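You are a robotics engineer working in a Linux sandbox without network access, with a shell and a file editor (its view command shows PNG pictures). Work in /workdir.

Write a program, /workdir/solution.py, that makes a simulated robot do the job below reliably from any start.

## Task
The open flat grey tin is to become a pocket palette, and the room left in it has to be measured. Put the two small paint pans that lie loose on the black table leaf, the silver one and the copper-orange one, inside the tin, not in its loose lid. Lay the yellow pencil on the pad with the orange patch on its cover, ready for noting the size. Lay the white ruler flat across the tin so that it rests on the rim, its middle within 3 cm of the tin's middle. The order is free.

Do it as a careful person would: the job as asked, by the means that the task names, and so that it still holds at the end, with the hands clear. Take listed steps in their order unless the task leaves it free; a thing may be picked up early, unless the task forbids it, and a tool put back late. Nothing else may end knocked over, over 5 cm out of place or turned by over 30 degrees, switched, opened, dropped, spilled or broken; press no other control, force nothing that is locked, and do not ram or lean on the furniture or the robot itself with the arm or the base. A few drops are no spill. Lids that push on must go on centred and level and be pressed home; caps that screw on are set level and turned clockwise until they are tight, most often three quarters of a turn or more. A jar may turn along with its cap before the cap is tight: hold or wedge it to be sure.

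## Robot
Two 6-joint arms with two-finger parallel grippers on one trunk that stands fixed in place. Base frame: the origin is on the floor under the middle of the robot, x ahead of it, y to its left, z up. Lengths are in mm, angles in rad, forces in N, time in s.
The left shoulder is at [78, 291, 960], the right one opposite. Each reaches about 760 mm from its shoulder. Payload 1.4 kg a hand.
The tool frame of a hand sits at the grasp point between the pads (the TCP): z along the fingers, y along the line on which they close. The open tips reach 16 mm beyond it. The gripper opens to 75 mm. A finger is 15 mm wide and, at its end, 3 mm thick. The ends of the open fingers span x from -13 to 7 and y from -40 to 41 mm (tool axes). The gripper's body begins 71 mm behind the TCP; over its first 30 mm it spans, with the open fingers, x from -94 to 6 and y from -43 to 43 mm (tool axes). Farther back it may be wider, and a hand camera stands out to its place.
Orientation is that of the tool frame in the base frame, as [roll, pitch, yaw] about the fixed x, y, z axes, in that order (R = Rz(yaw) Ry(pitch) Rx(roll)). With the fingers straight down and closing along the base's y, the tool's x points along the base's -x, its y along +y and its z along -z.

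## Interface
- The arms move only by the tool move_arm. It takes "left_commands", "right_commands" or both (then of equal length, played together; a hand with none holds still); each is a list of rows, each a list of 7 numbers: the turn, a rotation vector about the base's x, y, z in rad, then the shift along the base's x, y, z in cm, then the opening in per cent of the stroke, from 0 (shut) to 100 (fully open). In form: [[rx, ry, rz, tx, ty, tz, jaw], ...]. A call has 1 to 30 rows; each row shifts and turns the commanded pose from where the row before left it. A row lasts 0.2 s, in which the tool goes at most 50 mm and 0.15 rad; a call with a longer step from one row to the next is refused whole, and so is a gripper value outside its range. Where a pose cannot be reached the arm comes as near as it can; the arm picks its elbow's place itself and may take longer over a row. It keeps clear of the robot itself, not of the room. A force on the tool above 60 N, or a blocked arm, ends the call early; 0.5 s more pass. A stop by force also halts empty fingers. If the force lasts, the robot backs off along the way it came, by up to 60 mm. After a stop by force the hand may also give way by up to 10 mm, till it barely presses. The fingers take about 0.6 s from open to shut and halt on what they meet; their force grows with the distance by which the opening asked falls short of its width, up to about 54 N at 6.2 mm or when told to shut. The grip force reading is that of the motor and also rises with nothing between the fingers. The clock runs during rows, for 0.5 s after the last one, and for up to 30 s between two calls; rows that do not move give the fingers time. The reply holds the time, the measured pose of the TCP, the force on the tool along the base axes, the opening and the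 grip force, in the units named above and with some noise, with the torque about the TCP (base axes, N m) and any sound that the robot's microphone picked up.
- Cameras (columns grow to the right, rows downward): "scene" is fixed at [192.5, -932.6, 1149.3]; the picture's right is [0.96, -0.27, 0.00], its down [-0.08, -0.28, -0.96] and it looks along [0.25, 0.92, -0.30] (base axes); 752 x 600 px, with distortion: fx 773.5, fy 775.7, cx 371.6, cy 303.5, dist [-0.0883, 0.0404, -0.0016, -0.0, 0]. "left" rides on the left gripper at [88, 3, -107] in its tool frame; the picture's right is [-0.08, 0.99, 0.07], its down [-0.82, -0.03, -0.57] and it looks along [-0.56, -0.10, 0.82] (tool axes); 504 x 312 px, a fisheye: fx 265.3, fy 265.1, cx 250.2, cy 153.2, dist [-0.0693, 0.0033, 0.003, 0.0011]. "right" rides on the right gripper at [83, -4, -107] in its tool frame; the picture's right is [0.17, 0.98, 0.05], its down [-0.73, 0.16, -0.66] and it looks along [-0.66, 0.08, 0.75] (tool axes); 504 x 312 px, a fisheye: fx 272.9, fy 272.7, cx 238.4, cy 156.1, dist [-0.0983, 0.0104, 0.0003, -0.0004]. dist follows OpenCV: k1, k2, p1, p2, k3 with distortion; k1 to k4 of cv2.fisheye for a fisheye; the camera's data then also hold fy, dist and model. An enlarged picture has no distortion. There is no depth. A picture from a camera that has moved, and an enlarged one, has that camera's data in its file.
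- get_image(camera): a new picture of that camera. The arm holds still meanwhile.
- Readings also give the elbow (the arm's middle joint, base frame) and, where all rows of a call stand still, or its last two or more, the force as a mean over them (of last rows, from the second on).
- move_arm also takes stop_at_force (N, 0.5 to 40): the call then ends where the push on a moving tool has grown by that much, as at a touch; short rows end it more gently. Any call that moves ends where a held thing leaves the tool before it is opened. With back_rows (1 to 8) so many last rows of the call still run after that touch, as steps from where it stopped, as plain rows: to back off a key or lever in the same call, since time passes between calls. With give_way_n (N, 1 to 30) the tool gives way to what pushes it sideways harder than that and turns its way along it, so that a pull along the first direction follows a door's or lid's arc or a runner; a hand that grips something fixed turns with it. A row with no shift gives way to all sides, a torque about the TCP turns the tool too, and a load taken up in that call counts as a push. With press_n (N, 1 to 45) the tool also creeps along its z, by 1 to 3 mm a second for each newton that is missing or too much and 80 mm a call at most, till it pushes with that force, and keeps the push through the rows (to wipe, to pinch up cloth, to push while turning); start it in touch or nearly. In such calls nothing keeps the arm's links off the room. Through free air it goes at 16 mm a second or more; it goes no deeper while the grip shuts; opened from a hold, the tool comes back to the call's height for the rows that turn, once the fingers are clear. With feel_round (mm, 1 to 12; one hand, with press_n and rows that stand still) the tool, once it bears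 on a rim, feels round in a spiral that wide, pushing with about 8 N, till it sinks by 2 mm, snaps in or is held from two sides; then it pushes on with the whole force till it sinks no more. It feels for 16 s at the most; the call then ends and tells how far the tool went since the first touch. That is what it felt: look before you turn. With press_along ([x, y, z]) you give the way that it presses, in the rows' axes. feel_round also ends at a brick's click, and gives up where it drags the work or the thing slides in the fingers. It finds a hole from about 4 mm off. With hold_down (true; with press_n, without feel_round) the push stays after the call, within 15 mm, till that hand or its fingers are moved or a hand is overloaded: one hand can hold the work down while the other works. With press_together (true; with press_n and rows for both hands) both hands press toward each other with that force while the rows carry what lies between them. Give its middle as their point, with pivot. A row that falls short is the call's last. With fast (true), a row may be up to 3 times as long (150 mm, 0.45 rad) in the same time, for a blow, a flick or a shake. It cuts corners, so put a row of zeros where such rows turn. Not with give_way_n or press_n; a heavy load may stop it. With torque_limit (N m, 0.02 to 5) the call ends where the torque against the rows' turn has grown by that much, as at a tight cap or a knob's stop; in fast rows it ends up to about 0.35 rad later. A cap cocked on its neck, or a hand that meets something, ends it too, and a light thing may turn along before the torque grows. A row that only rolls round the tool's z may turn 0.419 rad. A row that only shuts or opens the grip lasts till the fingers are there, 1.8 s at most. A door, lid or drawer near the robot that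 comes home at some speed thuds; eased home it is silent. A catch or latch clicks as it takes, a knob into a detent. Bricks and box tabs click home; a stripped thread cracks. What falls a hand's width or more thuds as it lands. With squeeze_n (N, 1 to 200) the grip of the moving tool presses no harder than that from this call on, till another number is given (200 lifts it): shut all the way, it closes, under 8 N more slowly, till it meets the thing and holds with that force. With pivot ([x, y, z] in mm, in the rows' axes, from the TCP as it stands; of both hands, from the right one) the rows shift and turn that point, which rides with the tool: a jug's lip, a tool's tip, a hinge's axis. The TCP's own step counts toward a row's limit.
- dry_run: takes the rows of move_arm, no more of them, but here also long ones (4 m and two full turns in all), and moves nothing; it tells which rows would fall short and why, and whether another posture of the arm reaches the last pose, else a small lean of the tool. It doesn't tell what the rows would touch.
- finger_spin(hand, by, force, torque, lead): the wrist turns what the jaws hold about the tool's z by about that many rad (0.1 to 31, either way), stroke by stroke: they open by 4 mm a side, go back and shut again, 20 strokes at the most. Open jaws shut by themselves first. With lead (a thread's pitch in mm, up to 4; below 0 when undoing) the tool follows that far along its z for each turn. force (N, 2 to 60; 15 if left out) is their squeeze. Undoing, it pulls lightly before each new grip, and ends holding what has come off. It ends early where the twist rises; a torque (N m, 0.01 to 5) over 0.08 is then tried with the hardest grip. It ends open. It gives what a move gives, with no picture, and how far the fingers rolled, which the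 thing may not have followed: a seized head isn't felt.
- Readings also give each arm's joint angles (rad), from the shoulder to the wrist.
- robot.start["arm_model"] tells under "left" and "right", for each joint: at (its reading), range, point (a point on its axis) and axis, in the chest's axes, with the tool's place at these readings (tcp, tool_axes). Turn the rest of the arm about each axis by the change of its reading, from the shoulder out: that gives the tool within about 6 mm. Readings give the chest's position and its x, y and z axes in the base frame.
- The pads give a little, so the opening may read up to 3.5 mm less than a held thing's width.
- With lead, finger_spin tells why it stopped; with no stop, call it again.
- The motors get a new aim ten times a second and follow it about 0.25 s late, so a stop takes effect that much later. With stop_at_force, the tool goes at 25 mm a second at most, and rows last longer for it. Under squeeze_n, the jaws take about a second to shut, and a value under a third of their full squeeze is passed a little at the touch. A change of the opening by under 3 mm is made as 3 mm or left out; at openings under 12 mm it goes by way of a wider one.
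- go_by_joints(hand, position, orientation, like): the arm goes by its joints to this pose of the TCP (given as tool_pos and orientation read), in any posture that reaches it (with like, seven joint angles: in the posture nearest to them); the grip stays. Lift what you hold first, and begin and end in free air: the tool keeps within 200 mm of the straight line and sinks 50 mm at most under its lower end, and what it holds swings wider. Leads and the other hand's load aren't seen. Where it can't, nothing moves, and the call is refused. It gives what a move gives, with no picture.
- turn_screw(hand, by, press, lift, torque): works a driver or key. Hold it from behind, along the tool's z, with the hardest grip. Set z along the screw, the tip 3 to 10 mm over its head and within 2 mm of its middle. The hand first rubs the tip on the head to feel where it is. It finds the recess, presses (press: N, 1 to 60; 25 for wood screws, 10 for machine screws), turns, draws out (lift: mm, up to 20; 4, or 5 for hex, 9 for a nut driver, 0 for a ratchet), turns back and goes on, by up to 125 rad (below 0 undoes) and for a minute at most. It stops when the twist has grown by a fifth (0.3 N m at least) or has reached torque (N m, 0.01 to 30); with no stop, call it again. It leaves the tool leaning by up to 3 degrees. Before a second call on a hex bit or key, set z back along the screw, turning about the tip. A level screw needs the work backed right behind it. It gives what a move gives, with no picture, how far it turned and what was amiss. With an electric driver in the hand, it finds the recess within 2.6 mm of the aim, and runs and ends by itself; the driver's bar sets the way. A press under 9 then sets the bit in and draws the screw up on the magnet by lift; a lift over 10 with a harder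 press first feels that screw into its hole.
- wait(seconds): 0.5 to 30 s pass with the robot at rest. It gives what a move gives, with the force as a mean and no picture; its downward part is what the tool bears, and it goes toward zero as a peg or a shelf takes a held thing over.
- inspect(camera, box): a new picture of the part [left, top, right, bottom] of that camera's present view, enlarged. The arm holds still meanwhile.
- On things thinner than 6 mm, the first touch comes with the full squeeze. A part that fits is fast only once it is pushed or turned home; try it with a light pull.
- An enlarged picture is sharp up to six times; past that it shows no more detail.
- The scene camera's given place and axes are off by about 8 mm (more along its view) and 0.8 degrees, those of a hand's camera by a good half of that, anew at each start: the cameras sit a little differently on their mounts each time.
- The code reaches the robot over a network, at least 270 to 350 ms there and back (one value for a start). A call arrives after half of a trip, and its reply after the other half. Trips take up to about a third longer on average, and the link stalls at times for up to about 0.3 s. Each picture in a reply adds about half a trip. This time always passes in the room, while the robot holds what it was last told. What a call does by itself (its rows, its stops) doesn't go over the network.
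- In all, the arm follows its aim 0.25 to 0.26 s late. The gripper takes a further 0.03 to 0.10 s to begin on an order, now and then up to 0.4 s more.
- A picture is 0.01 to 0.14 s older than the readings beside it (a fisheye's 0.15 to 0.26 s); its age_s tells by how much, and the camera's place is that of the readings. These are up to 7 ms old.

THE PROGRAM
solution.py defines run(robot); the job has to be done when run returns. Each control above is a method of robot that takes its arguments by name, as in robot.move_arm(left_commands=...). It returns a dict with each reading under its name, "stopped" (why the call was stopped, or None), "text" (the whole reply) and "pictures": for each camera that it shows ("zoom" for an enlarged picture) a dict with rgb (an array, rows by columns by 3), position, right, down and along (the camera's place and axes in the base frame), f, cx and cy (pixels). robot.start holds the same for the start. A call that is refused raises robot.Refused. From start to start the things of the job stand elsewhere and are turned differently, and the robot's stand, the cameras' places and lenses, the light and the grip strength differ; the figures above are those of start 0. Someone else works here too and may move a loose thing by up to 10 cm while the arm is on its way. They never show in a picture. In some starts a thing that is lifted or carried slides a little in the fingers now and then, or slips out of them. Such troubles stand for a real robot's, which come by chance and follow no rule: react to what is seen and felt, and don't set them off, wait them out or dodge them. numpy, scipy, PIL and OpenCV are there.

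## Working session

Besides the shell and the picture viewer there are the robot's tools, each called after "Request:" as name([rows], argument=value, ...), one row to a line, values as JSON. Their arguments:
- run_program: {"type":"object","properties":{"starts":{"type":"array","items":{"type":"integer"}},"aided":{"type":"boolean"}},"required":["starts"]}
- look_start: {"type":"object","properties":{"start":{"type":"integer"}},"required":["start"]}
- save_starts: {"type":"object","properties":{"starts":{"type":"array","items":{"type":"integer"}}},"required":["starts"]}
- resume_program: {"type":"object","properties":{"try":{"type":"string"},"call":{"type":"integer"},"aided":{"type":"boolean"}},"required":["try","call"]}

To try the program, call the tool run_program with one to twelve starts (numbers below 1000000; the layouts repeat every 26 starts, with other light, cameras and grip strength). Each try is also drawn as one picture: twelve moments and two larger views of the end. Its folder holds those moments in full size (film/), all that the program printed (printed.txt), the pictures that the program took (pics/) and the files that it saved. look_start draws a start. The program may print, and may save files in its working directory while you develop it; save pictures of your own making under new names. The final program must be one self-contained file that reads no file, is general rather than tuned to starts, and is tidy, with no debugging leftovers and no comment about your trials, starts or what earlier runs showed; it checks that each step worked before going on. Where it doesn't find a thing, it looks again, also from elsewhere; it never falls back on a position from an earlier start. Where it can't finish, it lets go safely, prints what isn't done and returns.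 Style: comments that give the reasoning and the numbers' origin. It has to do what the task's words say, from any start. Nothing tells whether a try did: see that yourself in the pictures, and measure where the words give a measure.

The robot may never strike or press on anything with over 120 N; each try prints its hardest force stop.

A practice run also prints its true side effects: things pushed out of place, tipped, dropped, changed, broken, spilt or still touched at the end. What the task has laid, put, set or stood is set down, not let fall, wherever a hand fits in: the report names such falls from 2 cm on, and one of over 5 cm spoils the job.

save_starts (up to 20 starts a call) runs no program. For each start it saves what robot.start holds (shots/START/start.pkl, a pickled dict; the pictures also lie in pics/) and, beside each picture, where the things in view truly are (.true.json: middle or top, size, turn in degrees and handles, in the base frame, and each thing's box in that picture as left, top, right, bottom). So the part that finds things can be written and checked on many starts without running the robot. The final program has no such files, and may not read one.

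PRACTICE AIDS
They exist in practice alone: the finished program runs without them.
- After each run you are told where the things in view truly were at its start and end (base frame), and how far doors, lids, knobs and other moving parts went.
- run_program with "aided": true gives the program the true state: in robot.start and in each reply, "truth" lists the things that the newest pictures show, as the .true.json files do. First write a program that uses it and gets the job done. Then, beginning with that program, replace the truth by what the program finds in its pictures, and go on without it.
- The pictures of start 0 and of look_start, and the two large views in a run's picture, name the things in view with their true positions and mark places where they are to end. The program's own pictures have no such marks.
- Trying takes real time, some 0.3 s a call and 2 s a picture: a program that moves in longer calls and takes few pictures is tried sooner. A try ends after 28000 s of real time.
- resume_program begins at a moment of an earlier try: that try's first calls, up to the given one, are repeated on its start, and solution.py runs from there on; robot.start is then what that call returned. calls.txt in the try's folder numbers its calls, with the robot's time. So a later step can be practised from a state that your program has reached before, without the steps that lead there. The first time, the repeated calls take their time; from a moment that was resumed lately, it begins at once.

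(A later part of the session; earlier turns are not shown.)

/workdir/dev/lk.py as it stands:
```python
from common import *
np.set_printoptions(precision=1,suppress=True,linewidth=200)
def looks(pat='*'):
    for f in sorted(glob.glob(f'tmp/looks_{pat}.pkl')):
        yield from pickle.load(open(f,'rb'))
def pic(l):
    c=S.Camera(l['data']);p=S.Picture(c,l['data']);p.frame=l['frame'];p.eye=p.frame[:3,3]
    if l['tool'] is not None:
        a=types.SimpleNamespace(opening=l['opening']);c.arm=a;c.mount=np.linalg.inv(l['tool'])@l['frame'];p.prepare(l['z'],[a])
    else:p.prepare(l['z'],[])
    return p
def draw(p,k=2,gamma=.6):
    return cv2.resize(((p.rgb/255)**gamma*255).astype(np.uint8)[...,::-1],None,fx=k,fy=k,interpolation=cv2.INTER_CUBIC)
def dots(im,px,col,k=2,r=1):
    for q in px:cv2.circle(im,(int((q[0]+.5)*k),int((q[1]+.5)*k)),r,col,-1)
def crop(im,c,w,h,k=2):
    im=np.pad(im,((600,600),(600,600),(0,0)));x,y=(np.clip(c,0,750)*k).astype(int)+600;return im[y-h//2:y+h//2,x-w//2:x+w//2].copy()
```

```bash
cd /workdir && cat src/a_geom.py src/d_plan.py dev/tail.py
```

```text
"""Fill a pocket palette: two pans into the tin, the pencil onto the pad, the ruler across the tin.

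The arms' readings are degrees off, while the ruler is 3 mm thick and the tin leaves the fingers
few millimetres of room. So all pictures go into one least-squares map that holds the things'
places, the table's height and the errors of both arms and all cameras. Moves are planned in that
map and turned into readings through it; the last millimetres of height are felt.

Lengths are in mm and angles in rad. A frame is a 4 x 4 matrix. A thing's pose is x, y, the
heading of its long side, its length and width as multiples of the nominal ones, the height of its
underside above the table, and its tilts about its short and its long axis.
"""
import itertools
from collections import Counter, namedtuple

import cv2
import numpy as np
from scipy import ndimage, optimize
from scipy.spatial.transform import Rotation

DEG = np.pi / 180


# ---------------------------------------------------------------- geometry

def frame(axes, place):
    axes, place = np.asarray(axes, float), np.asarray(place, float)
    out = np.zeros(np.broadcast_shapes(axes.shape[:-2], place.shape[:-1]) + (4, 4))
    out[..., :3, :3], out[..., :3, 3], out[..., 3, 3] = axes, place, 1
    return out


def shift(x=0.0, y=0.0, z=0.0):
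    return frame(np.eye(3), np.stack(np.broadcast_arrays(x, y, z), -1))


def spin(axis, angle):
    i, j = {"x": (1, 2), "y": (2, 0), "z": (0, 1)}[axis]
    out = shift(np.zeros(np.shape(angle)))
    out[..., i, i] = out[..., j, j] = np.cos(angle)
    out[..., j, i], out[..., i, j] = np.sin(angle), -np.sin(angle)
    return out


def twist(six):
    """The frame of a rotation vector followed by a shift."""
    return frame(Rotation.from_rotvec(six[..., :3]).as_matrix(), six[..., 3:6])


def carry(frames, points):
    """Points (n x 3) given in each of the frames, in the frames' parent."""
    return np.asarray(points, float) @ np.swapaxes(frames[..., :3, :3], -1, -2) + frames[..., None, :3, 3]


def turn_between(first, second):
    """The rotation vector, in base axes, that takes the first frame to the second."""
    return Rotation.from_matrix(second[..., :3, :3] @ np.swapaxes(first[..., :3, :3], -1, -2)).as_rotvec()


def wrap(angle, period=2 * np.pi):
    return (angle + period / 2) % period - period / 2


def unit(vectors):
    return vectors / np.maximum(np.linalg.norm(vectors, axis=-1, keepdims=True), 1e-9)


def grid(*axes):
    """All combinations of the given values, one to a row."""
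    return np.stack(np.meshgrid(*axes, indexing="ij"), -1).reshape(-1, len(axes)).astype(float)


def tool_frame(stance):
    """A stance is the TCP's x, y, z, then heading, roll and pitch from fingers straight down.

    Pitch swings the fingertips ahead and keeps both level; roll lifts one above the other.
    """
    x, y, z, heading, roll, pitch = np.moveaxis(np.asarray(stance, float), -1, 0)
    return shift(x, y, z) @ spin("z", heading) @ spin("x", roll) @ spin("y", np.pi - pitch)


def stance_of(tool):
    angles = Rotation.from_matrix((tool @ spin("y", np.pi))[:3, :3]).as_euler("ZXY")
    return np.r_[tool[:3, 3], angles * [1, 1, -1]]


def raised(stance, by):
    return stance + np.multiply.outer(by, [0, 0, 1, 0, 0, 0])


def robust_fit(residual, start, mean, sigma, scale):
    """Gauss-Newton with a Gaussian prior; residuals far beyond scale lose their say.

    Returns the estimate and its information matrix.
    """
    value, sigma = np.array(start, float), np.asarray(sigma, float)
    for _ in range(3):
        miss = residual(value)
        slope = np.array([residual(value + step) - miss for step in np.diag(sigma * 1e-3)]).T / (sigma * 1e-3)
        weighted = slope.T / (scale ** 2 + miss ** 2)
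        information = weighted @ slope + np.diag(sigma ** -2.0)
        value -= np.linalg.solve(information, weighted @ miss + (value - mean) / sigma ** 2)
    return value, information


class Unknown:
    """Numbers that the map estimates, with what is known of them beforehand."""

    def __init__(self, sigma, mean=0.0):
        self.information = np.diag(np.asarray(sigma, float) ** -2.0)
        self.mean = np.zeros(len(sigma)) + mean
        self.value = self.mean.copy()

    def surprise(self):
        """How many standard deviations the estimate lies from what was expected."""
        return np.sqrt((self.value - self.mean) @ self.information @ (self.value - self.mean))


# ---------------------------------------------------------------- the arms

STROKE = 75.0
# A finger in tool axes, measured on its outline in the hand cameras. Its back is flat at x = 6.5.
# Each row: z, x of its front edge, y of its inner and outer face beyond half the opening.
FINGER_BACK = 6.5
FINGER = np.array([[16, -2.9, 0.0, 2.65], [8, -12.5, 0.35, 4.0], [0, -20.7, 0.7, 5.5],
                   [-8, -27.2, 1.05, 6.7], [-16, -33.7, 1.4, 9.4], [-32, -46.8, 2.1, 16.0],
                   [-58, -75.0, 3.0, 28.0]])


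def finger_corners(opening, rows=FINGER, sides=(1, -1)):
    return np.array([[x, side * (opening / 2 + y), z] for side in sides for z, front, inner, outer in rows
                     for x in (FINGER_BACK, front) for y in (inner, outer)])


class Arm:
    """Closed-form kinematics: a turntable, three parallel joints, a side swing and a roll.

    Its errors are the 6 of its foot's seat, 4 link lengths, 6 joint offsets and 6 x 6 rates at which
    these change with the posture, by sag and backlash. With all of them zero, it gives the readings.
    """
    AS_READ = np.zeros(52)
    USUAL_POSTURE = np.array([0, 0.7, 1.0, 1.2, 0, 0])

    def __init__(self, name, start):
        self.name, self.side = name, 1 if name == "left" else -1
        model = start["arm_model"][name]
        chest = frame(np.transpose(start["chest axes"]), start["chest position"])
        live = np.any(model["axis"], axis=1)
        point = carry(chest, np.array(model["point"])[live])
        axis = unit(np.array(model["axis"])[live] @ chest[:3, :3].T)
        tool = chest @ frame(np.transpose(model["tool_axes"]), model["tcp"])
        wrist = point[4] + axis[4] * ((point[3] - point[4]) @ axis[4])
        self.foot = np.r_[point[0, :2], point[1, 2]]
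        self.links = np.linalg.norm(np.diff([self.foot, *point[1:4], wrist], axis=0), axis=1)
        self.hand = (tool[:3, 3] - wrist) @ tool[:3, :3]
        # The joints' ranges, restated in this model's zeros and senses.
        angles = self.angles(tool, self.AS_READ)
        across = spin("z", angles[0])[:3, 1]
        own = [[0, 0, 1], across, across, across, np.cross(across, tool[:3, 2]), tool[:3, 2]]
        room = (np.array(model["range"]) - np.array(model["at"])[:, None])[live]
        self.limits = np.sort(angles[:, None] + np.sign(np.sum(axis * own, 1))[:, None] * room)
        # Sized so that together they make the stated millimetres and 2 to 6 degrees at the hand.
        rates = np.outer([0.35, 0.2, 0.2, 0.25, 0.25, 0.2], [1, 1, 0.7, 0.7, 2, 0.5]).ravel()
        self.errors = Unknown(np.r_[np.radians([0.3, 0.9, 0.3]), 9, 4, 5, 4, 4, 4, 4,
                                    np.radians([0.8, 1, 1, 2.7, 1.7, 1.7, *rates])])
        self.read(start)

    def read(self, reply):
        axes = Rotation.from_euler("xyz", reply[self.name + "_orientation"]).as_matrix()
        self.reading = frame(axes, reply[self.name + "_tool_pos"])
        self.joints = self.angles(self.reading, self.AS_READ)
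        self.opening = reply[self.name + "_grip_width"]

    def tool(self, joints, errors):
        """The tool frame at these joint readings."""
        rates = errors[..., 16:].reshape(errors.shape[:-1] + (6, 6))
        true = joints + errors[..., 10:16] + np.einsum("...ij,...j", rates, joints - self.USUAL_POSTURE)
        turn, upper, bend, tip, swing, roll = np.moveaxis(true, -1, 0)
        stub, upper_arm, forearm, wrist = np.moveaxis(self.links + errors[..., 6:10], -1, 0)
        return (shift(*self.foot) @ twist(errors) @ spin("z", turn) @ shift(x=stub)
                @ spin("y", upper) @ shift(z=upper_arm) @ spin("y", bend) @ shift(z=forearm)
                @ spin("y", tip) @ shift(z=wrist) @ spin("x", swing) @ spin("z", roll) @ shift(*self.hand))

    def angles(self, tool, errors):
        """The joint readings for this tool frame; out of reach, the elbow comes out straight."""
        stub, a, b, wrist = self.links + errors[6:10]
        local = np.linalg.inv(shift(*self.foot) @ twist(errors)) @ tool @ shift(*-self.hand)
        turn = np.arctan2(local[..., 1, 3], local[..., 0, 3])
        local = spin("z", -turn) @ local
        total = np.arctan2(local[..., 0, 2], local[..., 2, 2]) % (2 * np.pi)
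        swing = -np.arcsin(np.clip(local[..., 1, 2], -1, 1))
        roll = np.arctan2(local[..., 1, 0], local[..., 1, 1])
        out = local[..., 0, 3] - stub - wrist * np.sin(total)
        up = local[..., 2, 3] - wrist * np.cos(total)
        bend = np.arccos(np.clip((out ** 2 + up ** 2 - a * a - b * b) / (2 * a * b), -1, 1))
        upper = np.arctan2(out, up) - np.arctan2(b * np.sin(bend), a + b * np.cos(bend))
        true = np.stack([turn, upper, bend, total - upper - bend, swing, roll], -1)
        gearing = np.eye(6) + errors[16:].reshape(6, 6)
        return self.USUAL_POSTURE + (true - errors[10:16] - self.USUAL_POSTURE) @ np.linalg.inv(gearing).T

    def true_tool(self):
        return self.tool(self.joints, self.errors.value)

    def stance(self):
        return stance_of(self.true_tool())

    def own(self, stance):
        """A stance of the left hand, mirrored if this is the right one."""
        return np.multiply(stance, [1.0, self.side, 1, self.side, self.side, 1])

    def unwound(self, stance):
        """The stance with its heading counted from the arm's own direction, as the roll joint turns."""
        outward = np.arctan2(*(stance[:2] - self.foot[:2])[::-1])
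        return np.r_[stance[:3], outward + wrap(stance[3] - outward), stance[4:]]

    def joints_for(self, stance):
        return self.angles(tool_frame(stance), self.errors.value)

    def slack(self, stance):
        """The angle by which the tightest joint stays within its range; below 0 is out of reach.

        The elbow keeps 0.3 rad of bend, true and as read: that costs only 6 mm of reach.
        """
        joints = self.joints_for(stance)
        ranges = np.minimum(joints - self.limits[:, 0], self.limits[:, 1] - joints).min(-1) - 0.05
        straight = self.errors.value[12] + (joints - self.USUAL_POSTURE) @ self.errors.value[28:34]
        return np.minimum(ranges, joints[..., 2] + np.minimum(straight, 0) - 0.3)

    def within_reach(self, stance):
        """The stance, drawn toward the shoulder and pitched ahead no more than it takes to reach it."""
        inward = unit(self.foot[:2] - stance[:2])
        trials = grid(np.arange(0, 300, 4), np.arange(0, 25, 4) * DEG)
        trials = trials[np.argsort(trials @ [1, 400], kind="stable")]
        stances = stance + trials @ [[*inward, 0, 0, 0, 0], [0, 0, 0, 0, 0, 1]]
        return stances[np.argmax(np.minimum(self.slack(stances), 0))]


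# ---------------------------------------------------------------- planning

PINCH = np.array([1.5, 0, 12.5])    # the middle of the pads' lowest part, which meets things this low
CELL = 5

# turn: which way round the hand stands; offset: along the hand's heading, from the thing's middle;
# skew: what the shutting fingers turn the thing by; play: room beside the thing at each open finger.
Grip = namedtuple("Grip", "turn offset skew roll pitch play")


def span(thing, turn):
    """The thing's size between the fingers."""
    return np.where(abs(np.sin(turn)) > 0.5, thing.kind.length, thing.kind.width)


def hand_points(arm, opening):
    """Points on the fingers, on the gripper's body with its rail, and on the camera's 25 mm housing."""
    body = np.vstack([grid([6, -44, -94], [-60, 0, 60], [-68, -100]), arm.lens + grid([-14, 14], [-14, 14], [-18, 10])])
    shut, spread = finger_corners(0), finger_corners(1) - finger_corners(0)
    return np.vstack([shut, body]) + np.multiply.outer(opening, np.vstack([spread, 0 * body]))


def shortfall(value, wanted, scale):
    return (np.maximum(wanted - value, 0) / scale) ** 2


class Planner:
    """Picks grips, places and paths by the least cost. A cost of 1 is a slight drawback, 10 a real risk."""

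    def __init__(self, world, pictures):
        """Besides the mapped things, whatever hides the leaf in all pictures is taken to stand 100 mm tall.

        That is tested 18 mm up: above stains and flat clutter, and where water makes a glass visible.
        """
        self.world = world
        xs, ys = np.arange(*WORK_X, CELL), np.arange(*WORK_Y, CELL)
        cells = grid(xs, ys, [world.z + 18]).reshape(len(xs), len(ys), 3)
        free = np.zeros(cells.shape[:2], bool)
        for picture in pictures:
            busy = cv2.GaussianBlur(picture.colour.max(2), (0, 0), 0.7) > 1.8 * picture.black + 4
            leaf = picture.clear * ~ndimage.binary_closing(busy, np.ones((9, 9)), border_value=1)
            free |= ndimage.binary_opening(sample(leaf, picture.project(cells)) > 0.99, np.ones((3, 3)))
        # The leaf begins where most of a row is free; its edge may run askew by 60 mm. Before it is only floor.
        self.near_edge = xs[np.argmax(free[:, abs(ys) < 450].mean(1) > 0.7)] + 60
        for thing in world.things.values():
            free |= thing.outside(cells) < 12
        tall = ndimage.binary_opening(~free & (cells[..., 0] > self.near_edge), np.ones((5, 5)))
        self.room = np.float32(ndimage.distance_transform_edt(~tall) - ndimage.distance_transform_edt(tall)) * CELL

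    def crowding(self, points, ignoring):
        """The cost of each set of points (n x m x 3) for coming near anything."""
        height = points[..., 2] - self.world.z
        room = sample(self.room, (points[..., 1::-1] - [WORK_Y[0], WORK_X[0]]) / CELL, 100.0)
        cost = 8 * np.log1p(shortfall(np.maximum(room, height - 100).min(1), 25, 22))
        for name, thing in self.world.things.items():
            if name not in ignoring:
                gap = thing.outside(points)
                if name == "tin":    # to points that gather inside it, the tin is solid from its wall outward
                    gap = np.where(thing.outside(points[:, :4].mean(1, keepdims=True)) < 0, -gap - 3, gap)
                above = height - thing.pose[5] - thing.kind.height
                cost += shortfall(np.maximum(gap, 1.5 * above).min(1), 11, 3)
        return cost

    def grip_stances(self, thing, grips):
        """The things are so low that the fingertips go right down on what they lie on."""
        turn, offset, skew, roll, pitch, play = np.transpose(grips)
        heading = wrap(thing.pose[2] + turn + skew)
        axes = tool_frame(np.c_[np.zeros((len(turn), 3)), heading, roll, pitch])
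        spot = carry(pose_frame(thing.pose, self.world.z), np.c_[np.cos(turn), np.sin(turn), 0 * turn] * offset[:, None])
        lowest = carry(axes, finger_corners(0))[..., 2].min(1) - (span(thing, turn) / 2 + play) * abs(np.sin(roll))
        place = spot[:, :2] - carry(axes, [PINCH])[:, 0, :2]
        return np.c_[place, spot[:, 2] - lowest, heading, roll, pitch]

    def grips(self, arm, thing, dragging):
        """All grips that the arm reaches, with their stances and costs.

        Leaning gains reach, but past 42 degrees of pitch the camera would meet the table. The ruler
        allows no roll: both fingers must get below its top. Held far off its middle it droops.
        """
        pitches = np.array([0, 8, 15, 21, 26, 30, 34, 38, 42]) * DEG
        if thing.name in PANS:
            options = [np.arange(4) * np.pi / 2, [0, -5, -10], [0, -0.25, 0.25], [0, -0.1, 0.1], pitches, [9, 5]]
            scales = [6, 0.15, 0.08]
        elif thing.name == "pencil":
            options = [[0, np.pi], [20, 0, -15, -30, -45], np.arange(-3, 4) * 0.22, np.arange(-2, 3) * 0.1, pitches, [9]]
            scales = [18, 0.25, 0.07]
        else:
            options = [[0, np.pi], np.arange(45, -140 if dragging else -65, -15), [0], [0], pitches, [9, 5]]
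            scales = [60 if dragging else 20, 1, 1]
        grips = grid(*options)
        grips = grips[abs(grips[:, 1]) < span(thing, grips[:, 0] + np.pi / 2) / 2 - 7]
        stances = self.grip_stances(thing, grips)
        strain = self.strain(arm, stances)
        grips, stances, strain = (values[np.isfinite(strain)] for values in (grips, stances, strain))
        if not len(grips):
            return []
        turn, pitch, play = grips[:, [0, 4, 5]].T
        costs = (strain + np.sum((grips[:, 1:4] / scales) ** 2, 1) + (pitch / (24 * DEG)) ** 2 + (pitch / (33 * DEG)) ** 6 + 0.7 * abs(np.sin(turn))
                 + (9 - play) / 2 + self.crowding(carry(tool_frame(stances), hand_points(arm, span(thing, turn) + 2 * play)),
                                                  self.beneath(thing.name, thing.pose)))
        return [(cost, arm, Grip(*grip), stance) for cost, grip, stance in zip(costs, grips, stances)]

    @staticmethod
    def strain(arm, stances):
        """The cost of coming near a joint's end, at the stance or 25 mm above it; infinite beyond."""
        slack = np.minimum(arm.slack(stances), arm.slack(raised(stances, 25)))
        return np.where(slack < 0, np.inf, shortfall(slack, 0.25, 0.15))

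    def beneath(self, name, pose):
        """The thing's own name and those of the things that lie under its middle or in the tin below it."""
        things = self.world.things
        names = [other for other, thing in things.items()
                 if thing.pose[5] + thing.kind.height < pose[5] + 3 and thing.outside(pose) < 0]
        return [name, *names, *(PANS if "tin" in names else ())]

    def goals(self, thing):
        """Rows of x, y, heading and height where the thing would do its job, and their costs."""
        target = self.world.things[TARGET[thing.name]]
        if thing.name in PANS:
            own = grid(np.arange(-39, 40, 6), np.arange(-18, 19, 6), np.arange(0, 360, 15) * DEG)
            corners = carry(shift(own[:, 0], own[:, 1]) @ spin("z", own[:, 2]), thing.footprint())[..., :2]
            fits = (abs(corners) < target.half_sizes() - 6).all((1, 2))
            own, corners = own[fits], corners[fits]
            # The first pan keeps to one half of the tin, so that the other is free for the second.
            first = not any(self.world.done(name) for name in PANS if name != thing.name)
            costs = first * shortfall((corners[..., 0] * np.sign(own[:, :1])).min(1), 8, 5)
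        elif thing.name == "pencil":
            own = grid(np.arange(-30, 31, 10), np.arange(-20, 21, 10), np.arange(0, 360, 15) * DEG)
            costs = np.sum((own[:, :2] / [16, 12]) ** 2, 1) + 2 * np.sin(own[:, 2]) ** 4
        else:
            own = grid(np.arange(-12, 13, 6), np.arange(-12, 13, 6), np.arange(0, 360, 10) * DEG)
            costs = np.sum((own[:, :2] / 7) ** 2, 1) + 2 * np.cos(own[:, 2]) ** 2
        place = carry(pose_frame(target.pose, 0), own * [1, 1, 0] + [0, 0, SEAT[thing.name]])
        return np.c_[place[:, :2], own[:, 2] + target.pose[2], place[:, 2]], costs

    def stopovers(self, thing):
        """Spots on the bare leaf, near the robot and the target, from which to take a thing up anew."""
        goals = grid(self.near_edge + np.arange(0, 250, 25), np.arange(-400, 401, 25), np.arange(0, 360, 30) * DEG, [0])
        costs = (np.linalg.norm(goals[:, :2] - self.world.things[TARGET[thing.name]].pose[:2], axis=1) / 100
                 + shortfall(-goals[:, 0], -450, 70) + shortfall(-abs(goals[:, 1]), -50, 150))
        return goals, costs

    def best_place(self, arm, thing, held, opening, leans, goals, costs):
        """The cheapest (cost, stance, goal) to set down a thing whose frame in the tool's axes is held.

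        leans are the rolls and pitches to choose from; a thing that meets its seat tilted drops level.
        """
        leaning = tool_frame(np.c_[np.zeros((len(leans), 4)), leans])
        hanging = leaning @ held
        underside = carry(hanging, thing.footprint())[..., 2]
        lowest = np.minimum(underside.min(1), carry(leaning, finger_corners(opening))[..., 2].min(1))
        lean, goal = grid(np.arange(len(leans)), np.arange(len(goals))).astype(int).T
        heading = wrap(goals[goal, 2] - np.arctan2(hanging[lean, 1, 0], hanging[lean, 0, 0]))
        place = goals[goal, :2] - (spin("z", heading) @ hanging[lean])[:, :2, 3]
        stances = np.c_[place, self.world.z + goals[goal, 3] - lowest[lean], heading, leans[lean]]
        total = (costs[goal] + self.strain(arm, stances) + ((underside.max(1) - lowest)[lean] / 4) ** 2
                 + (heading / 2) ** 2)
        kept = np.argsort(total)[:min(np.isfinite(total).sum(), 1500)]
        if not len(kept):
            return np.inf, None, None
        tools, ignoring = tool_frame(stances[kept]), self.beneath(thing.name, np.r_[goals[goal[kept[0]], :3], 1, 1, goals[0, 3]])
        total = (total[kept] + self.crowding(carry(tools @ held, thing.footprint()), ignoring)
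                 + self.crowding(carry(tools, hand_points(arm, opening + 6)), ignoring))
        best = kept[total.argmin()]
        return total.min(), stances[best], goals[goal[best]]

    def best_grip(self, arms, thing, stopover):
        """The (cost, arm, grip) that is cheapest with the best place that it allows; cheap grips are tried first."""
        goals, costs = self.stopovers(thing) if stopover else self.goals(thing)
        options = sorted((o for arm in arms for o in self.grips(arm, thing, stopover)), key=lambda o: o[0])
        best = (np.inf, None, None)
        for cost, arm, grip, stance in options:
            if cost + costs.min() >= best[0]:
                break
            # Shutting turns the thing about the pinch until it lies along the fingers.
            squared = self.grip_stances(thing, [grip._replace(skew=0)])[0]
            held = np.linalg.inv(tool_frame(squared)) @ pose_frame(thing.pose, self.world.z)
            cost += self.best_place(arm, thing, held, span(thing, grip.turn), stance[None, 4:], goals, costs)[0]
            best = min(best, (cost, arm, grip), key=lambda option: option[0])
        return best

    def best_path(self, arm, thing, held, begin, end):
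        """A low curve from begin to end, bowed and turning early or late as far as that keeps the load clear."""
        options = grid(np.arange(-300, 151, 75), np.arange(-150, 151, 75), [0, 60, 240], [0, -1, 1])
        change = arm.unwound(end) - arm.unwound(begin)
        bows = np.c_[options[:, :3], options[:, 3] * change[3] / 2, np.zeros((len(options), 2))]
        t = np.linspace(0, 1, 21)[:, None]
        paths = arm.unwound(begin) + t * change + 2 * t * (1 - t) * bows[:, None]
        points = np.vstack([hand_points(arm, arm.opening), carry(held, thing.footprint())])
        crowding = self.crowding(carry(tool_frame(paths.reshape(-1, 6)), points), [thing.name]).reshape(len(paths), -1)
        costs = (3 * crowding.mean(1) + crowding.max(1) + shortfall(arm.slack(paths), 0, 0.05).mean(1)
                 + np.sum((options / [200, 200, 60, 3]) ** 2, 1))
        return paths[costs.argmin()]




# ================= dev only
import pickle as _pickle, time as _time, traceback as _tb
np.set_printoptions(precision=1, suppress=True, linewidth=200)
_REPLAY = False; _LOG = []; _TRUE = {}; _LOOKS = []
_NM = {'grey flat tin': ('tin', 90), 'hot pressed pocket pad': ('pad', 0), 'metallic copper paint pan': ('copper pan', 90),
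       'metallic silver paint pan': ('silver pan', 90), 'white ruler': ('ruler', 0), 'pencil': ('pencil', 0)}


import builtins as _b
_OUT = []
def print(*a):
    _OUT.append(' '.join(map(str, a)))
    if _REPLAY == 'loud': _b.print(*a)


def debug(*args):
    n = len(_LOG)
    if args[0] == "map":
        w = args[1].world
        print(n, "map z%.1f" % w.z, {k: np.r_[t.pose[:2], t.pose[2] / DEG].round().tolist() for k, t in w.things.items()})
    elif args[0] == "look":
        _, job, arm, wanted, seen, picture = args
        w = job.world
        _LOOKS.append((n, wanted, seen, picture, {k: t.pose.copy() for k, t in w.things.items()}, w.z, picture.frame.copy(), job.load, arm and arm.true_tool()))
        print(n, "look", arm and arm.name, "z%.1f" % w.z, 'play', '%.1f' % picture.play.surprise(), sum(s.picture is picture for _, s in w.sightings), *[k + str((w.things[k].pose * [1, 1, 57.3, 100, 100, 1, 57.3, 57.3])) for k in seen])
    else:
        print(n, *[round(float(a), 2) if isinstance(a, float) else a for a in args])


def _note_truth(reply):
    for t in reply.get('truth') or []:
        if 'centre' in t and t['name'] in (*_NM, 'water glass', 'sponge', 'eraser', 'grey flat tin lid', 'pencil drawing block', 'wooden sketch box'):
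            v = np.array([*t['centre'], t.get('yaw', 0), t.get('tilt', 0)], float); old = _TRUE.get(t['name'])
            if old is not None and abs(v - old).max() > 1.5: print(len(_LOG), '    TRUE', t['name'], old, '->', v)
            if old is None or abs(v - old).max() > 1.5: _TRUE[t['name']] = v


class _Proxy:
    def __init__(s, r): s.r = r; s.start = r.start; s.Refused = r.Refused; _note_truth(r.start)
    def __getattr__(s, name):
        def call(**kw):
            try: reply = getattr(s.r, name)(**kw)
            except s.Refused as e:
                _LOG.append((name, kw, str(e))); print(len(_LOG), 'REFUSED', e); raise
            _LOG.append((name, kw, {**reply, 'pictures': {k: {a: b for a, b in v.items() if a != 'rgb'} for k, v in (reply.get('pictures') or {}).items()}}))
            extra = [l for l in reply['text'].split('\n') if l and not l.startswith(('time_s', 'left_', 'right_', 'left joints', 'right joints', 'chest'))]
            if name == 'move_arm' and (extra or reply['stopped']): print(len(_LOG), '    TEXT', extra, reply['stopped'])
            _note_truth(reply)
            return reply
        return call


_run = run
def run(robot):
    t0 = _time.process_time()
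    try: _run(_Proxy(robot))
    except Exception: print('CRASH', _tb.format_exc())
    print('calls', len(_LOG), 'cpu %.0f' % (_time.process_time() - t0))
    if not _REPLAY:
        _pickle.dump((robot.start, _LOG), open('log.pkl', 'wb')); open('dbg.txt', 'w').write('\n'.join(_OUT) + '\n')
        _b.print(' | '.join(l[-70:].replace('SETBACK the ','').replace(' did not show where expected','?') for l in _OUT if not l[0].isdigit())[-400:])
```

```bash
cd /workdir && cat src/b_vision.py; cat dev/ed.py; cat dev/show.py
```

```text
# ---------------------------------------------------------------- pictures

# What the arms can work on: the leaf ahead of the robot, out to a ruler's half beyond their reach.
WORK_X, WORK_Y = (180, 960), (-600, 600)


def sample(image, pixels, outside=0.0):
    pixels = np.asarray(pixels, np.float32)
    rows = pixels.reshape(-1, pixels.shape[-2], 2)
    values = cv2.remap(image, rows[..., 0], rows[..., 1], cv2.INTER_LINEAR, borderValue=outside)
    return values.reshape(pixels.shape[:-1] + image.shape[2:])


def camera_frame(data):
    axes = Rotation.from_matrix(np.transpose([data["right"], data["down"], data["along"]]))
    return frame(axes.as_matrix(), data["position"])


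class Camera:
    """A lens on its mount. The mount's error turns about the TCP, or for the scene about the lens."""

    def __init__(self, data, arm=None):
        self.arm, self.fisheye = arm, data.get("model") == "fisheye"
        self.focal = np.array([data["f"], data.get("fy", data["f"])])
        self.centre = np.array([data["cx"], data["cy"]])
        self.dist = np.asarray(data.get("dist", np.zeros(5)), float)
        self.mount = np.linalg.inv(arm.reading) @ camera_frame(data) if arm else camera_frame(data)
        self.error = Unknown([0.45 * DEG] * 3 + [4.5] * 3 if arm else [0.8 * DEG] * 3 + [8, 8, 14])

    def pixels(self, points):
        """Where points in the camera's axes appear."""
        k = self.dist
        if self.fisheye:
            off_axis = np.arctan2(np.hypot(points[..., 0], points[..., 1]), points[..., 2]).clip(0, 1.5)
            radius = off_axis * np.polyval([*k[3::-1], 1], off_axis ** 2)
            return unit(points[..., :2]) * radius[..., None] * self.focal + self.centre
        x, y = np.moveaxis(points[..., :2] / np.maximum(points[..., 2:], 1e-3), -1, 0).clip(-1.5, 1.5)
        r2 = x * x + y * y
        radial = np.polyval([k[4], k[1], k[0], 1], np.minimum(r2, 1))
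        bent = [x * radial + 2 * k[2] * x * y + k[3] * (r2 + 2 * x * x),
                y * radial + 2 * k[3] * x * y + k[2] * (r2 + 2 * y * y)]
        return np.stack(bent, -1) * self.focal + self.centre

    def rays(self, pixels):
        """The inverse of pixels, by fixed-point steps: the distortion is mild."""
        guess = (pixels - self.centre) / self.focal
        for _ in range(8):
            radius = np.linalg.norm(guess, axis=1, keepdims=True)
            if self.fisheye:
                rays = np.hstack([unit(guess) * np.sin(radius), np.cos(radius)])
            else:
                rays = np.hstack([guess, np.ones_like(radius)])
            guess = guess + (pixels - self.pixels(rays)) / self.focal
        return rays


class Picture:
    """One picture, with the arm's posture at the time and a small pose error of its own."""

    def __init__(self, camera, data):
        self.camera, self.rgb = camera, np.asarray(data["rgb"], np.float32)
        if camera.arm:
            self.joints = camera.arm.angles(camera_frame(data) @ np.linalg.inv(camera.mount), Arm.AS_READ)
            self.opening = camera.arm.opening
        # What the arm's model cannot foretell, in its joints and as a shift. Gravity takes up all
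        # backlash but the turntable's.
        self.play = Unknown(np.r_[np.radians([0.14, 0.04, 0.04, 0.06, 0.08, 0.06]), 0.5, 0.5, 0.5])
        self.unknowns = [camera.error] + ([self.play, camera.arm.errors] if camera.arm else [])
        self.locate()

    def _frame(self, values):
        if not self.camera.arm:
            return self.camera.mount @ twist(values)
        tool = self.camera.arm.tool(self.joints + values[..., 6:12], values[..., 15:])
        return frame(np.eye(3), values[..., 12:15]) @ tool @ twist(values) @ self.camera.mount

    def locate(self):
        self.frame = self._frame(np.concatenate([u.value for u in self.unknowns]))
        self.eye = self.frame[:3, 3]

    def sensitivity(self):
        """The camera's turn and shift (6 rows) for a unit of each of its unknowns."""
        values = np.concatenate([u.value for u in self.unknowns])
        moved = self._frame(values + 1e-5 * np.eye(len(values)))
        return np.hstack([turn_between(self.frame, moved), moved[:, :3, 3] - self.eye]).T * 1e5

    def project(self, points):
        return self.camera.pixels((points - self.eye) @ self.frame[:3, :3])

    def scale(self, points):
        """Pixels to the millimetre at these points."""
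        return self.camera.focal[0] / np.linalg.norm(points - self.eye, axis=-1)

    def on_plane(self, pixels, z):
        rays = self.camera.rays(pixels) @ self.frame[:3, :3].T
        return (self.eye + rays * ((z - self.eye[2]) / np.minimum(rays[:, 2:], -1e-3)))[:, :2]

    def prepare(self, table_z, arms):
        """Mask out the robot and make the channels in which things are looked for."""
        self.clear = np.ones(self.rgb.shape[:2], np.float32)
        self.clear[cv2.dilate(self.rgb.max(2), np.ones((5, 5))) < 4] = 0    # beyond the fisheye's circle
        for arm in arms:
            for corners in self._robot_parts(arm):
                self.hide(corners)
        self.clear = cv2.erode(self.clear, np.ones((5, 5)), borderValue=0)
        # The leaf is neutral black and fills most of the work area: it tells exposure and colour cast.
        spots = self.project(grid(np.arange(300, 800, 8), np.arange(-450, 450, 8), [table_z]))
        colours = sample(cv2.blur(self.rgb, (3, 3)), spots)[sample(self.clear, spots) > 0.99]
        colours = colours[np.argsort(colours.sum(1))][len(colours) // 10:len(colours) // 2]
        leaf = colours.mean(0) + 1 if len(colours) else np.full(3, 30.0)
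        self.black = leaf.mean()
        self.colour = self.rgb * (self.black / leaf).clip(0.75, 1.3).astype(np.float32)
        red, green, blue = np.moveaxis(self.colour, -1, 0)
        # Leaning on the weakest colour sets the white ruler off from the wooden floor.
        self.channels = {"light": (self.colour.mean(2) + self.colour.min(2)) / 2,
                         "yellow": np.maximum(np.minimum(red, green) - blue - 0.7 * abs(red - green), 0)}

    def _robot_parts(self, arm):
        """Convex pieces that cover the gripper and, seen from outside, the wrist above it."""
        own = arm is self.camera.arm
        tool = self.frame @ np.linalg.inv(twist(self.camera.error.value) @ self.camera.mount) if own else arm.true_tool()
        parts = [finger_corners(arm.opening, rows, [side]) for side in (1, -1) for rows in (FINGER[:4], FINGER[3:])]
        parts.append(grid([8, -94], [-70, 70], [-56, -100]))
        if not own:
            parts += [grid([0, -110], [-60, 60], [-100, -280]), grid([0, 115], [-25, 25], [-90, -135])]
        return [carry(tool, part) for part in parts]

    def hide(self, corners):
        """Mask a convex body. Its edges are drawn in steps, as a fisheye bends them."""
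        steps = np.linspace(0, 1, 5)[:, None, None, None]
        points = (corners[:, None] * steps + corners * (1 - steps)).reshape(-1, 3)
        points = points[unit(points - self.eye) @ self.frame[:3, 2] > 0.2]
        if len(points):
            cv2.fillConvexPoly(self.clear, cv2.convexHull(self.project(points).round().astype(np.int32)), 0)


def find_steps(image, pixels, normals, search):
    """Along each normal, the steepest fall within search pixels: its place and the values either side."""
    offsets = np.arange(-search - 3, search + 3.1, 0.5)
    lines = pixels[:, None] + normals[:, None] * offsets[:, None]
    profile = np.mean([sample(image, lines + normals[:, None, ::-1] * [aside, -aside]) for aside in (-1, 0, 1)], 0)
    fall = profile[:, 3:-7] - profile[:, 7:-3]
    row, best = np.arange(len(pixels)), fall[:, 1:-1].argmax(1) + 1
    before, peak, after = fall[row, best - 1], fall[row, best], fall[row, best + 1]
    fine = (0.25 * (before - after) / np.minimum(before - 2 * peak + after, -1e-3)).clip(-0.5, 0.5)
    inside = np.maximum(profile[row, best], profile[row, best + 2])
    # Grain and the leaf's mottling make falls of under 6 grey levels.
    sharp = (peak >= np.maximum(before, after)) & (peak > 6)
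    return pixels + normals * (offsets[best + 5] + fine)[:, None], sharp, inside, profile[row, best + 10]


def seat_camera(camera, pictures):
    """Find how a hand's camera sits against its fingers, seen dark before a light background."""
    def outline(opening):
        z = np.arange(13.0, -30, -2)
        front, inner, outer = (np.interp(-z, -FINGER[:, 0], FINGER[:, i]) for i in (1, 2, 3))
        half = opening / 2
        points = np.vstack([np.c_[front, half + inner, z], np.c_[FINGER_BACK + 0 * z, half + outer, z],
                            [[FINGER_BACK, half + 1.1, 16]] * 5])
        outward = np.array([[0, -1, 0]] * len(z) + [[0, 1, 0]] * len(z) + [[1, 0, 1]] * 5)
        return np.vstack([points, points * [1, -1, 1]]), np.vstack([outward, outward * [1, -1, 1]])

    def project(error, points):
        return camera.pixels(carry(np.linalg.inv(twist(error) @ camera.mount), points))

    greys = [picture.rgb.mean(2) for picture in pictures]
    outlines = [outline(picture.opening) for picture in pictures]
    # First all shifts out to four times the mount's stated error, by the contrast across the outline.
    trials = grid([0], [0], [0], *[np.arange(-18, 19, 1.5)] * 3)
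    contrast = 0
    for grey, (points, outward) in zip(greys, outlines):
        soft = cv2.GaussianBlur(np.log(grey + 20), (0, 0), 1)
        beyond, within = (sample(soft, project(trials, points + way * outward)) for way in (1.2, -1.2))
        contrast += (beyond - within).mean(1)
    value = np.r_[trials[contrast.argmax()], 0]    # the seventh number: pixels that glare eats of the outline
    for search in (4, 2, 2):
        found = []
        for grey, (points, outward) in zip(greys, outlines):
            pixels = project(value, points)
            normals = unit(project(value, points + outward) - pixels)
            edges, sharp, _, _ = find_steps(-grey, pixels, normals, search)
            found.append(np.hstack([points, edges, normals])[sharp])
        points, edges, normals = np.split(np.vstack(found), [3, 5], axis=1)
        if len(points) < 0.7 * sum(len(o[0]) for o in outlines):
            return False
        value, information = robust_fit(lambda v: np.sum((project(v, points) - edges) * normals, 1) - v[6],
                                        value, 0, [0.45 * DEG] * 3 + [4.5] * 3 + [0.5], search / 4)
    # Neighbouring points err alike, so the fit is trusted with three times its own spread in the shift.
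    spread = np.diag([1, 1, 1, 3, 3, 3])
    camera.error.mean, camera.error.value = value[:6], value[:6].copy()
    camera.error.information = np.linalg.inv(spread @ np.linalg.inv(information)[:6, :6] @ spread)
    return True


# ---------------------------------------------------------------- the things

# Nominal sizes; length and width are fitted anew. Against the leaf a near side shows down to `hem`:
# the pad's sides are dark and the tin's foot lies in shadow. `corner` is left out of the outline,
# `spread` is the share by which the length may vary. The pencil is taken as its yellow part.
Kind = namedtuple("Kind", "length width height hem corner spread channel")
KINDS = {
    "tin": Kind(122.5, 79.5, 17.5, 2.5, 10, 0.01, "light"),
    "lid": Kind(127, 84, 8, 4, 10, 0.02, "light"),
    "silver pan": Kind(48, 26, 12, 0, 3, 0.01, "light"),
    "copper pan": Kind(48, 26, 12, 0, 3, 0.01, "light"),
    "ruler": Kind(300, 32, 2.7, 0.7, 3, 0.007, "light"),
    "pad": Kind(149, 106, 11.5, 11.2, 3, 0.01, "light"),
    "plain block": Kind(148, 105, 8, 7.5, 3, 0.01, "light"),
    "pencil": Kind(135, 7.5, 7.5, 0, 3, 0.15, "yellow"),
}
PANS = ("silver pan", "copper pan")
NEEDED = PANS + ("tin", "ruler", "pad", "pencil")

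# Points of a thing's outline (own axes), the pixels where they were found and the edge's normals there.
Trace = namedtuple("Trace", "picture name pose points edges normals support share")


def pose_frame(pose, z):
    """A thing's own axes: from the middle of its underside, x along it and z up."""
    return frame(Rotation.from_euler("ZYX", pose[..., [2, 6, 7]]).as_matrix(), pose[..., [0, 1, 5]] + [0, 0, z])


def on_leaf(pose):
    return pose[5] < 1


def lay(points, pose, z):
    """A thing's own points in the base frame."""
    return carry(pose_frame(pose, z), points * np.insert(pose[..., None, 3:5], 2, 1, axis=-1))


def outline(picture, name, pose, z):
    """Points on a thing's silhouette, in its own axes, and the way out of it in the picture at each.

    Off the leaf a pan's grey sides may blend in, so its bright rim is taken all round.
    """
    kind, eye = KINDS[name], carry(np.linalg.inv(pose_frame(pose, z)), [picture.eye])[0]
    a, b = kind.length / 2, kind.width / 2
    count = int(np.clip(kind.length / 6, 10, 26))
    sides = grid(np.linspace(kind.corner - a, a - kind.corner, count), [b, -b], [0])
    count = 2 if name == "pencil" else max(int(kind.width / 6), 7)
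    ends = grid([a, -a], np.linspace(kind.corner - b, b - kind.corner, count), [0])
    points = np.vstack([sides, ends])
    outward = np.vstack([np.sign(sides) * [0, 1, 0], np.sign(ends) * [1, 0, 0]])
    along = outward[:, [1, 0, 2]]
    if name == "pencil":
        facing = np.array([[1, 0, 0], unit(np.array([0, eye[2], -eye[1]])), [0, 0, 0]])
        points, outward = points @ facing + [0, 0, b], outward @ facing
    else:
        side_shows = (np.sum((eye - points) * outward, 1) > 0) & (on_leaf(pose) or name not in PANS)
        points[:, 2] = np.where(side_shows, kind.hem, kind.height)
    pixels, ahead, beyond = (picture.project(lay(points + way, pose, z)) for way in (0, along, outward))
    normals = unit((ahead - pixels)[:, ::-1] * [1, -1])
    return points, normals * np.where(np.sum((beyond - pixels) * normals, 1, keepdims=True) < 0, -1, 1)


def trace(picture, name, pose, z, searches=(4, 3, 2), size_slack=0.005):
    """Fit the place, heading and size of a thing to the edges within so many pixels of its outline at pose.

    support is the share of the outline in plain view that was found, share that of the whole.
    """
    points, normals = outline(picture, name, pose, z)
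    fitted = pose
    for search in searches:
        pixels = picture.project(lay(points, fitted, z))
        edges, found, inside, outside = find_steps(picture.channels[KINDS[name].channel], pixels, normals, search)
        in_view = sample(picture.clear, pixels) > 0.99
        found &= in_view & (inside > (1.15 if on_leaf(pose) else 1.0) * outside + 6)
        if found.sum() < 8:
            return None

        def miss(trial):
            return np.sum((picture.project(lay(points, trial, z)) - edges) * normals, 1)[found]

        sigma = [8, 8, 0.15, size_slack, size_slack, 1e-2, 1e-4, 1e-4]
        fitted, _ = robust_fit(miss, fitted, pose, sigma, max(search / 4, 0.5))
    # The outlines are good to 0.7 mm, which is several pixels from close by.
    found[found] = abs(miss(fitted)) < np.maximum(1.5, 0.7 * picture.scale(lay(points[found], fitted, z)))
    if name == "pencil":    # colour edges are soft: only a lack of yellow speaks against it
        in_view &= found | (inside < 0.5 * np.percentile(inside[in_view], 75))
    elif on_leaf(pose) or name not in PANS:    # something light before or behind an edge hides it
        in_view &= found | (outside < 2.4 * picture.black)
    return Trace(picture, name, fitted, points[found], edges[found], normals[found],
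                 found.sum() / max(in_view.sum(), 1), found.mean())


def sides_found(seen):
    """How many of its two ends and of its two long sides a trace has."""
    kind = KINDS[seen.name]
    sides = np.trunc(seen.points[:, :2] / [kind.length, kind.width] * 2.01)
    if seen.name == "pencil":
        return np.array([len(set(sides[:, 0]) - {0}), 2])
    return sum(np.sum(sides == way, 0) >= 4 for way in (-1, 1))


def convincing(seen):
    """Whether a trace confirms a thing and fixes it both ways; a pencil may be somewhat off along itself."""
    return bool(seen and seen.support > 0.7 and seen.share > 0.3 and (seen.name == "pencil" or sides_found(seen).all()))


def seek(picture, name, pose, z, reach):
    """Trace a thing that lies within reach (mm) of pose; the whole outline decides where, not single edges.

    Poses on a coarse and then a fine grid are scored by the share of the outline that is light
    within and dark without, sampled two thirds of a step from it. Hidden points count for a third.
    """
    kind = KINDS[name]
    for step, count in ((3, reach // 3), (1, 2)):
        shifts, few = np.arange(-count, count + 1) * step, np.arange(-2, 3) * step
        trials = grid(shifts, shifts, few * min(1.4 / kind.length, 0.02), few)
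        points, normals = outline(picture, name, pose, z)
        frames = shift(*trials[:, [0, 1, 3]].T) @ pose_frame(pose, z) @ spin("z", trials[:, 2])
        pixels = picture.project(carry(frames, points * [*pose[3:5], 1]))
        aside = normals * np.maximum(0.67 * step * picture.scale(lay(points, pose, z)), 1.5)[:, None]
        inside, outside = (sample(picture.channels[kind.channel], pixels + way * aside) for way in (-1, 1))
        contrast = np.tanh((inside - outside) / (0.25 * outside + 10)).clip(0)
        if on_leaf(pose):    # the tin's floor also stands out from its walls, but they are not black
            contrast *= (2.2 - outside / picture.black).clip(0.3, 1)
        score = np.where(sample(picture.clear, pixels) > 0.99, contrast, 1 / 3).mean(1)
        best = trials[np.argmax(score - np.sum((trials / [150, 150, 1, 30]) ** 2, 1))]
        pose, z = np.r_[pose[:3] + best[:3], pose[3:]], z + best[3]
    return trace(picture, name, pose, z, size_slack=0.015)


def looks_right(picture, name, pose, z):
    """Whether what lies at this pose has the colours of that kind of thing."""
    kind = KINDS[name]

    def pixels(across, height):
        spots = grid(np.linspace(-0.44, 0.44, 15) * kind.length, np.multiply(across, kind.width), [height])
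        return picture.project(lay(spots, pose, z))

    if name == "pencil":    # the rim of a wooden box is redder and has no black leaf on both sides
        red, green, _ = sample(picture.colour, pixels([0], kind.height / 2)).T
        beside = sample(picture.colour, pixels([-1.5, 1.5], kind.height / 2)).max(1)
        return np.median(green / (red + 1)) > 0.68 and (np.mean(beside < 2.4 * picture.black) > 0.7 or not on_leaf(pose))
    top = pixels(np.linspace(-0.42, 0.42, 11), kind.height)
    colours = sample(picture.colour, top)
    red, green, blue = colours.T
    orange = np.mean((red > 1.12 * green) & (red > 1.3 * blue))
    if name == "copper pan":
        return orange > 0.35
    if name == "pad":
        return 0.12 < orange < 0.6
    if np.mean(colours.max(1) > 1.45 * colours.min(1)) > (0.3 if name == "tin" else 0.15):    # it may hold the copper pan
        return False
    # An open tin is shaded along its walls by a third or more; lid and block are even to a tenth.
    dim, bright = np.percentile(sample(picture.channels["light"], top), [15, 85])
    return bright > 2.2 * picture.black and (name == "silver pan" or (dim < 0.79 * bright) == (name == "tin"))


def box_in_blob(name, blob, eye, z):
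    """The pose of a thing whose silhouette, cast on the table, is nearest to blob, and the misfit in mm.

    A convex outline's extent in each direction is linear in its middle, length and width, and the
    thing's height only adds a known smear away from the camera; so only the heading is searched.
    """
    kind = KINDS[name]
    angles = np.arange(0, 360, 7.5) * DEG
    ways = np.c_[np.cos(angles), np.sin(angles)]
    smear = ways @ (blob.mean(0) - eye[:2]) / (eye[2] - z)
    extent = (blob @ ways.T).max(0) - np.maximum(smear * kind.height, smear * kind.hem)
    middle = 2 * extent @ ways / len(ways)
    headings = np.arange(0, 180, 1.0) * DEG
    apart = angles - headings[:, None]
    swell = (eye[2] - z) / (eye[2] - z - (kind.height + kind.hem) / 2)
    shapes = np.stack([abs(np.cos(apart)) * kind.length, abs(np.sin(apart)) * kind.width], -1) * swell / 2
    sizes = np.linalg.pinv(shapes) @ (extent - ways @ middle)
    misfit = np.std(np.sum(shapes * sizes[:, None], 2) + ways @ middle - extent, 1)
    best = np.argmin(misfit + 1e3 * (sizes[:, 0] * kind.length < sizes[:, 1] * kind.width))
    return np.r_[middle, headings[best], sizes[best], 0, 0, 0], misfit[best]


def blobs(picture, channel, z):
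    """Whole, convex, light or yellow patches in the work area, cast on the table; at many thresholds,
    since exposure varies and things may touch in the picture."""
    image = cv2.GaussianBlur(picture.channels[channel], (0, 0), 0.6)
    levels = picture.black * 1.6 * 1.2 ** np.arange(11) if channel == "light" else (15, 25, 40, 60)
    for level in levels:
        for contour in cv2.findContours((image > level).astype(np.uint8), cv2.RETR_LIST, cv2.CHAIN_APPROX_NONE)[0]:
            pixels = contour[:, 0]
            if len(pixels) < 20 or picture.clear[pixels[:, 1], pixels[:, 0]].mean() < 0.9:
                continue
            blob = picture.on_plane(pixels, z).astype(np.float32)
            x, y = blob.mean(0)
            if WORK_X[0] < x < WORK_X[1] and WORK_Y[0] < y < WORK_Y[1] and np.ptp(blob, axis=0).max() < 420:
                if channel == "yellow" or cv2.contourArea(blob) > 0.75 * cv2.contourArea(cv2.convexHull(blob)):
                    yield blob


def detect(picture, z, names=tuple(KINDS), tolerance=0.08):
    """All things of these kinds that lie whole in the picture, their sizes right within tolerance."""
    found = []
    for channel in ("light", "yellow"):
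        wanted = [name for name in names if KINDS[name].channel == channel]
        for blob, name in itertools.product(blobs(picture, channel, z) if wanted else [], wanted):
            kind = KINDS[name]
            if not 0.6 < np.linalg.norm(np.ptp(blob, axis=0)) / (kind.length + kind.height) < 2.2:
                continue
            pose, misfit = box_in_blob(name, blob, picture.eye, z)
            # A blob is a pixel or two off, which matters for the small things.
            pixel = 1 / picture.scale(np.r_[pose[:2], z])
            allowed = tolerance + kind.spread + pixel / np.array([kind.length, kind.width])
            if name == "pencil" and pose[4] < 3:
                pose[4] = 1
            if np.any(abs(pose[3:5] - 1) > 2 * allowed) or misfit > 2 + 0.02 * kind.length:
                continue
            seen = trace(picture, name, pose, z, (3, 2, 2), tolerance / 2)
            if (seen and seen.support > 0.75 and seen.share > 0.55 and np.all(abs(seen.pose[3:5] - 1) < allowed)
                    and looks_right(picture, name, seen.pose, z)):
                found.append(seen)
    return distinct(found)


def distinct(traces):
    """The fullest of the traces at each place."""
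    kept = []
    for seen in sorted(traces, key=lambda t: -t.share * (t.pose[3] if t.name == "pencil" else 1)):
        if all(other.name != seen.name or np.linalg.norm(other.pose[:2] - seen.pose[:2]) > 30 for other in kept):
            kept.append(seen)
    return kept


def scan(picture, name, sizes, z, xs, ys):
    """The six likeliest poses of a thing in the area xs by ys, even if it touches others or is partly hidden.

    The edges are cast on the table as arrows from light to dark. Their flow out of a rectangle is
    the sum of their divergence within it, so a box filter scores all places for one heading.
    """
    kind = KINDS[name]
    middle, size = np.mean([xs, ys], 1), int(np.hypot(np.ptp(xs), np.ptp(ys)) / 4) * 2 + 1
    cells = (grid(range(size), range(size)).reshape(size, size, 2)[..., ::-1] - size // 2) * 2 + middle
    inside = np.all(abs(cells - middle) < np.ptp([xs, ys], axis=1) / 2, 2)
    flow = 0
    for height, facing in ((kind.height, -1), (kind.hem, 1)):
        pixels = picture.project(np.dstack([cells, np.full((size, size), z + height)]))
        level = np.log(sample(picture.channels[kind.channel], pixels) + 40)
        arrows = -np.dstack(np.gradient(cv2.GaussianBlur(level, (0, 0), 0.6))[::-1])
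        shows = (facing * np.sum(arrows * (picture.eye[:2] - cells), 2) > 0) & (sample(picture.clear, pixels) > 0.99)
        arrows = unit(arrows) * (np.tanh(np.sum(arrows ** 2, 2) / 0.07 ** 2) * shows * inside)[..., None]
        flow += np.float32(np.gradient(arrows[..., 0], axis=1) + np.gradient(arrows[..., 1], axis=0))
    seeds = []
    for heading in np.arange(0, np.pi, 5 / kind.length):
        turn = cv2.getRotationMatrix2D((size // 2, size // 2), heading / DEG, 1)
        score = cv2.blur(cv2.warpAffine(flow, turn, (size, size)), (round(kind.length * sizes[0] / 2), round(kind.width / 2)))
        for _ in range(2):
            _, best, _, spot = cv2.minMaxLoc(score)
            place = (cv2.invertAffineTransform(turn) @ [*spot, 1] - size // 2) * 2 + middle
            seeds.append((best, np.r_[place, heading, sizes, 0, 0, 0]))
            cv2.circle(score, spot, 12, 0, -1)
    poses = []
    for _, pose in sorted(seeds, key=lambda seed: -seed[0]):
        if all(np.hypot(np.linalg.norm((pose - other)[:2]), 40 * wrap(pose[2] - other[2], np.pi)) > 15 for other in poses):
            poses.append(pose)
    return poses[:6]


def sub(f,a,b):
    import glob
    f=glob.glob(f'/workdir/src/{f}_*.py')[0] if len(f)==1 else f
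    s=open(f).read(); assert s.count(a)==1,(f,a,s.count(a)); open(f,'w').write(s.replace(a,b))
def between(f,a,b,new):
    import glob
    f=glob.glob(f'/workdir/src/{f}_*.py')[0];s=open(f).read();assert s.count(a)==1,a;i=s.index(a);j=s.index(b,i);open(f,'w').write(s[:i]+new+s[j:])
# show.py run n1 n2 ... : looks of a run with the mapped outlines (red) and the edges used (green)
import sys;sys.path.insert(0,'dev');sys.path.insert(0,'tmp')
from replay import *
from mont import mont
from lk import draw,dots,crop
def render(m,ns,full=False):
    ims=[]
    for n,wanted,seen,p,poses,z,fr,load,tool in m._LOOKS:
        if n not in ns:continue
        p.frame=fr;p.eye=fr[:3,3];im=draw(p,2,.7);im[cv2.resize(p.clear,None,fx=2,fy=2)<.5,0]|=96
        for k,pose in poses.items():
            pts,_=m.outline(p,k,pose,z);dots(im,p.project(m.lay(pts,pose,z)),(0,0,255))
        for t in m._EDGES:
            if t.picture is p:dots(im,t.edges,(0,255,0))
        if not full:im=im[20:560,200:840]
        cv2.putText(im,f'{n} {wanted}',(4,16),0,.55,(0,255,255));ims.append(im)
    return ims
def play(run,upto=9999,src=None,loud=False):
    m=types.ModuleType('sol');exec(compile(open(src or run+'/solution.py').read(),'sol','exec'),m.__dict__);m._REPLAY='loud' if loud else True;m._EDGES=[]
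    note=m.Map.note
    def n2(s,t,seen):m._EDGES.append(seen);m._WORLD=s;note(s,t,seen)
    m.Map.note=n2;f=Fake(run);f.log=f.log[:upto]
    try:m.run(f)
    except End as e:pass
    return m,f
if __name__=='__main__':
    ims=[];full='full' in sys.argv
    for a in sys.argv[1:]:
        if ':' in a:
            run,ns=a.split(':');ns=list(map(int,ns.split(',')));ims+=render(play('runs/'+run,max(ns))[0],ns,full)
    mont(ims,'tmp/h.png',2 if full else 3,.8)
```

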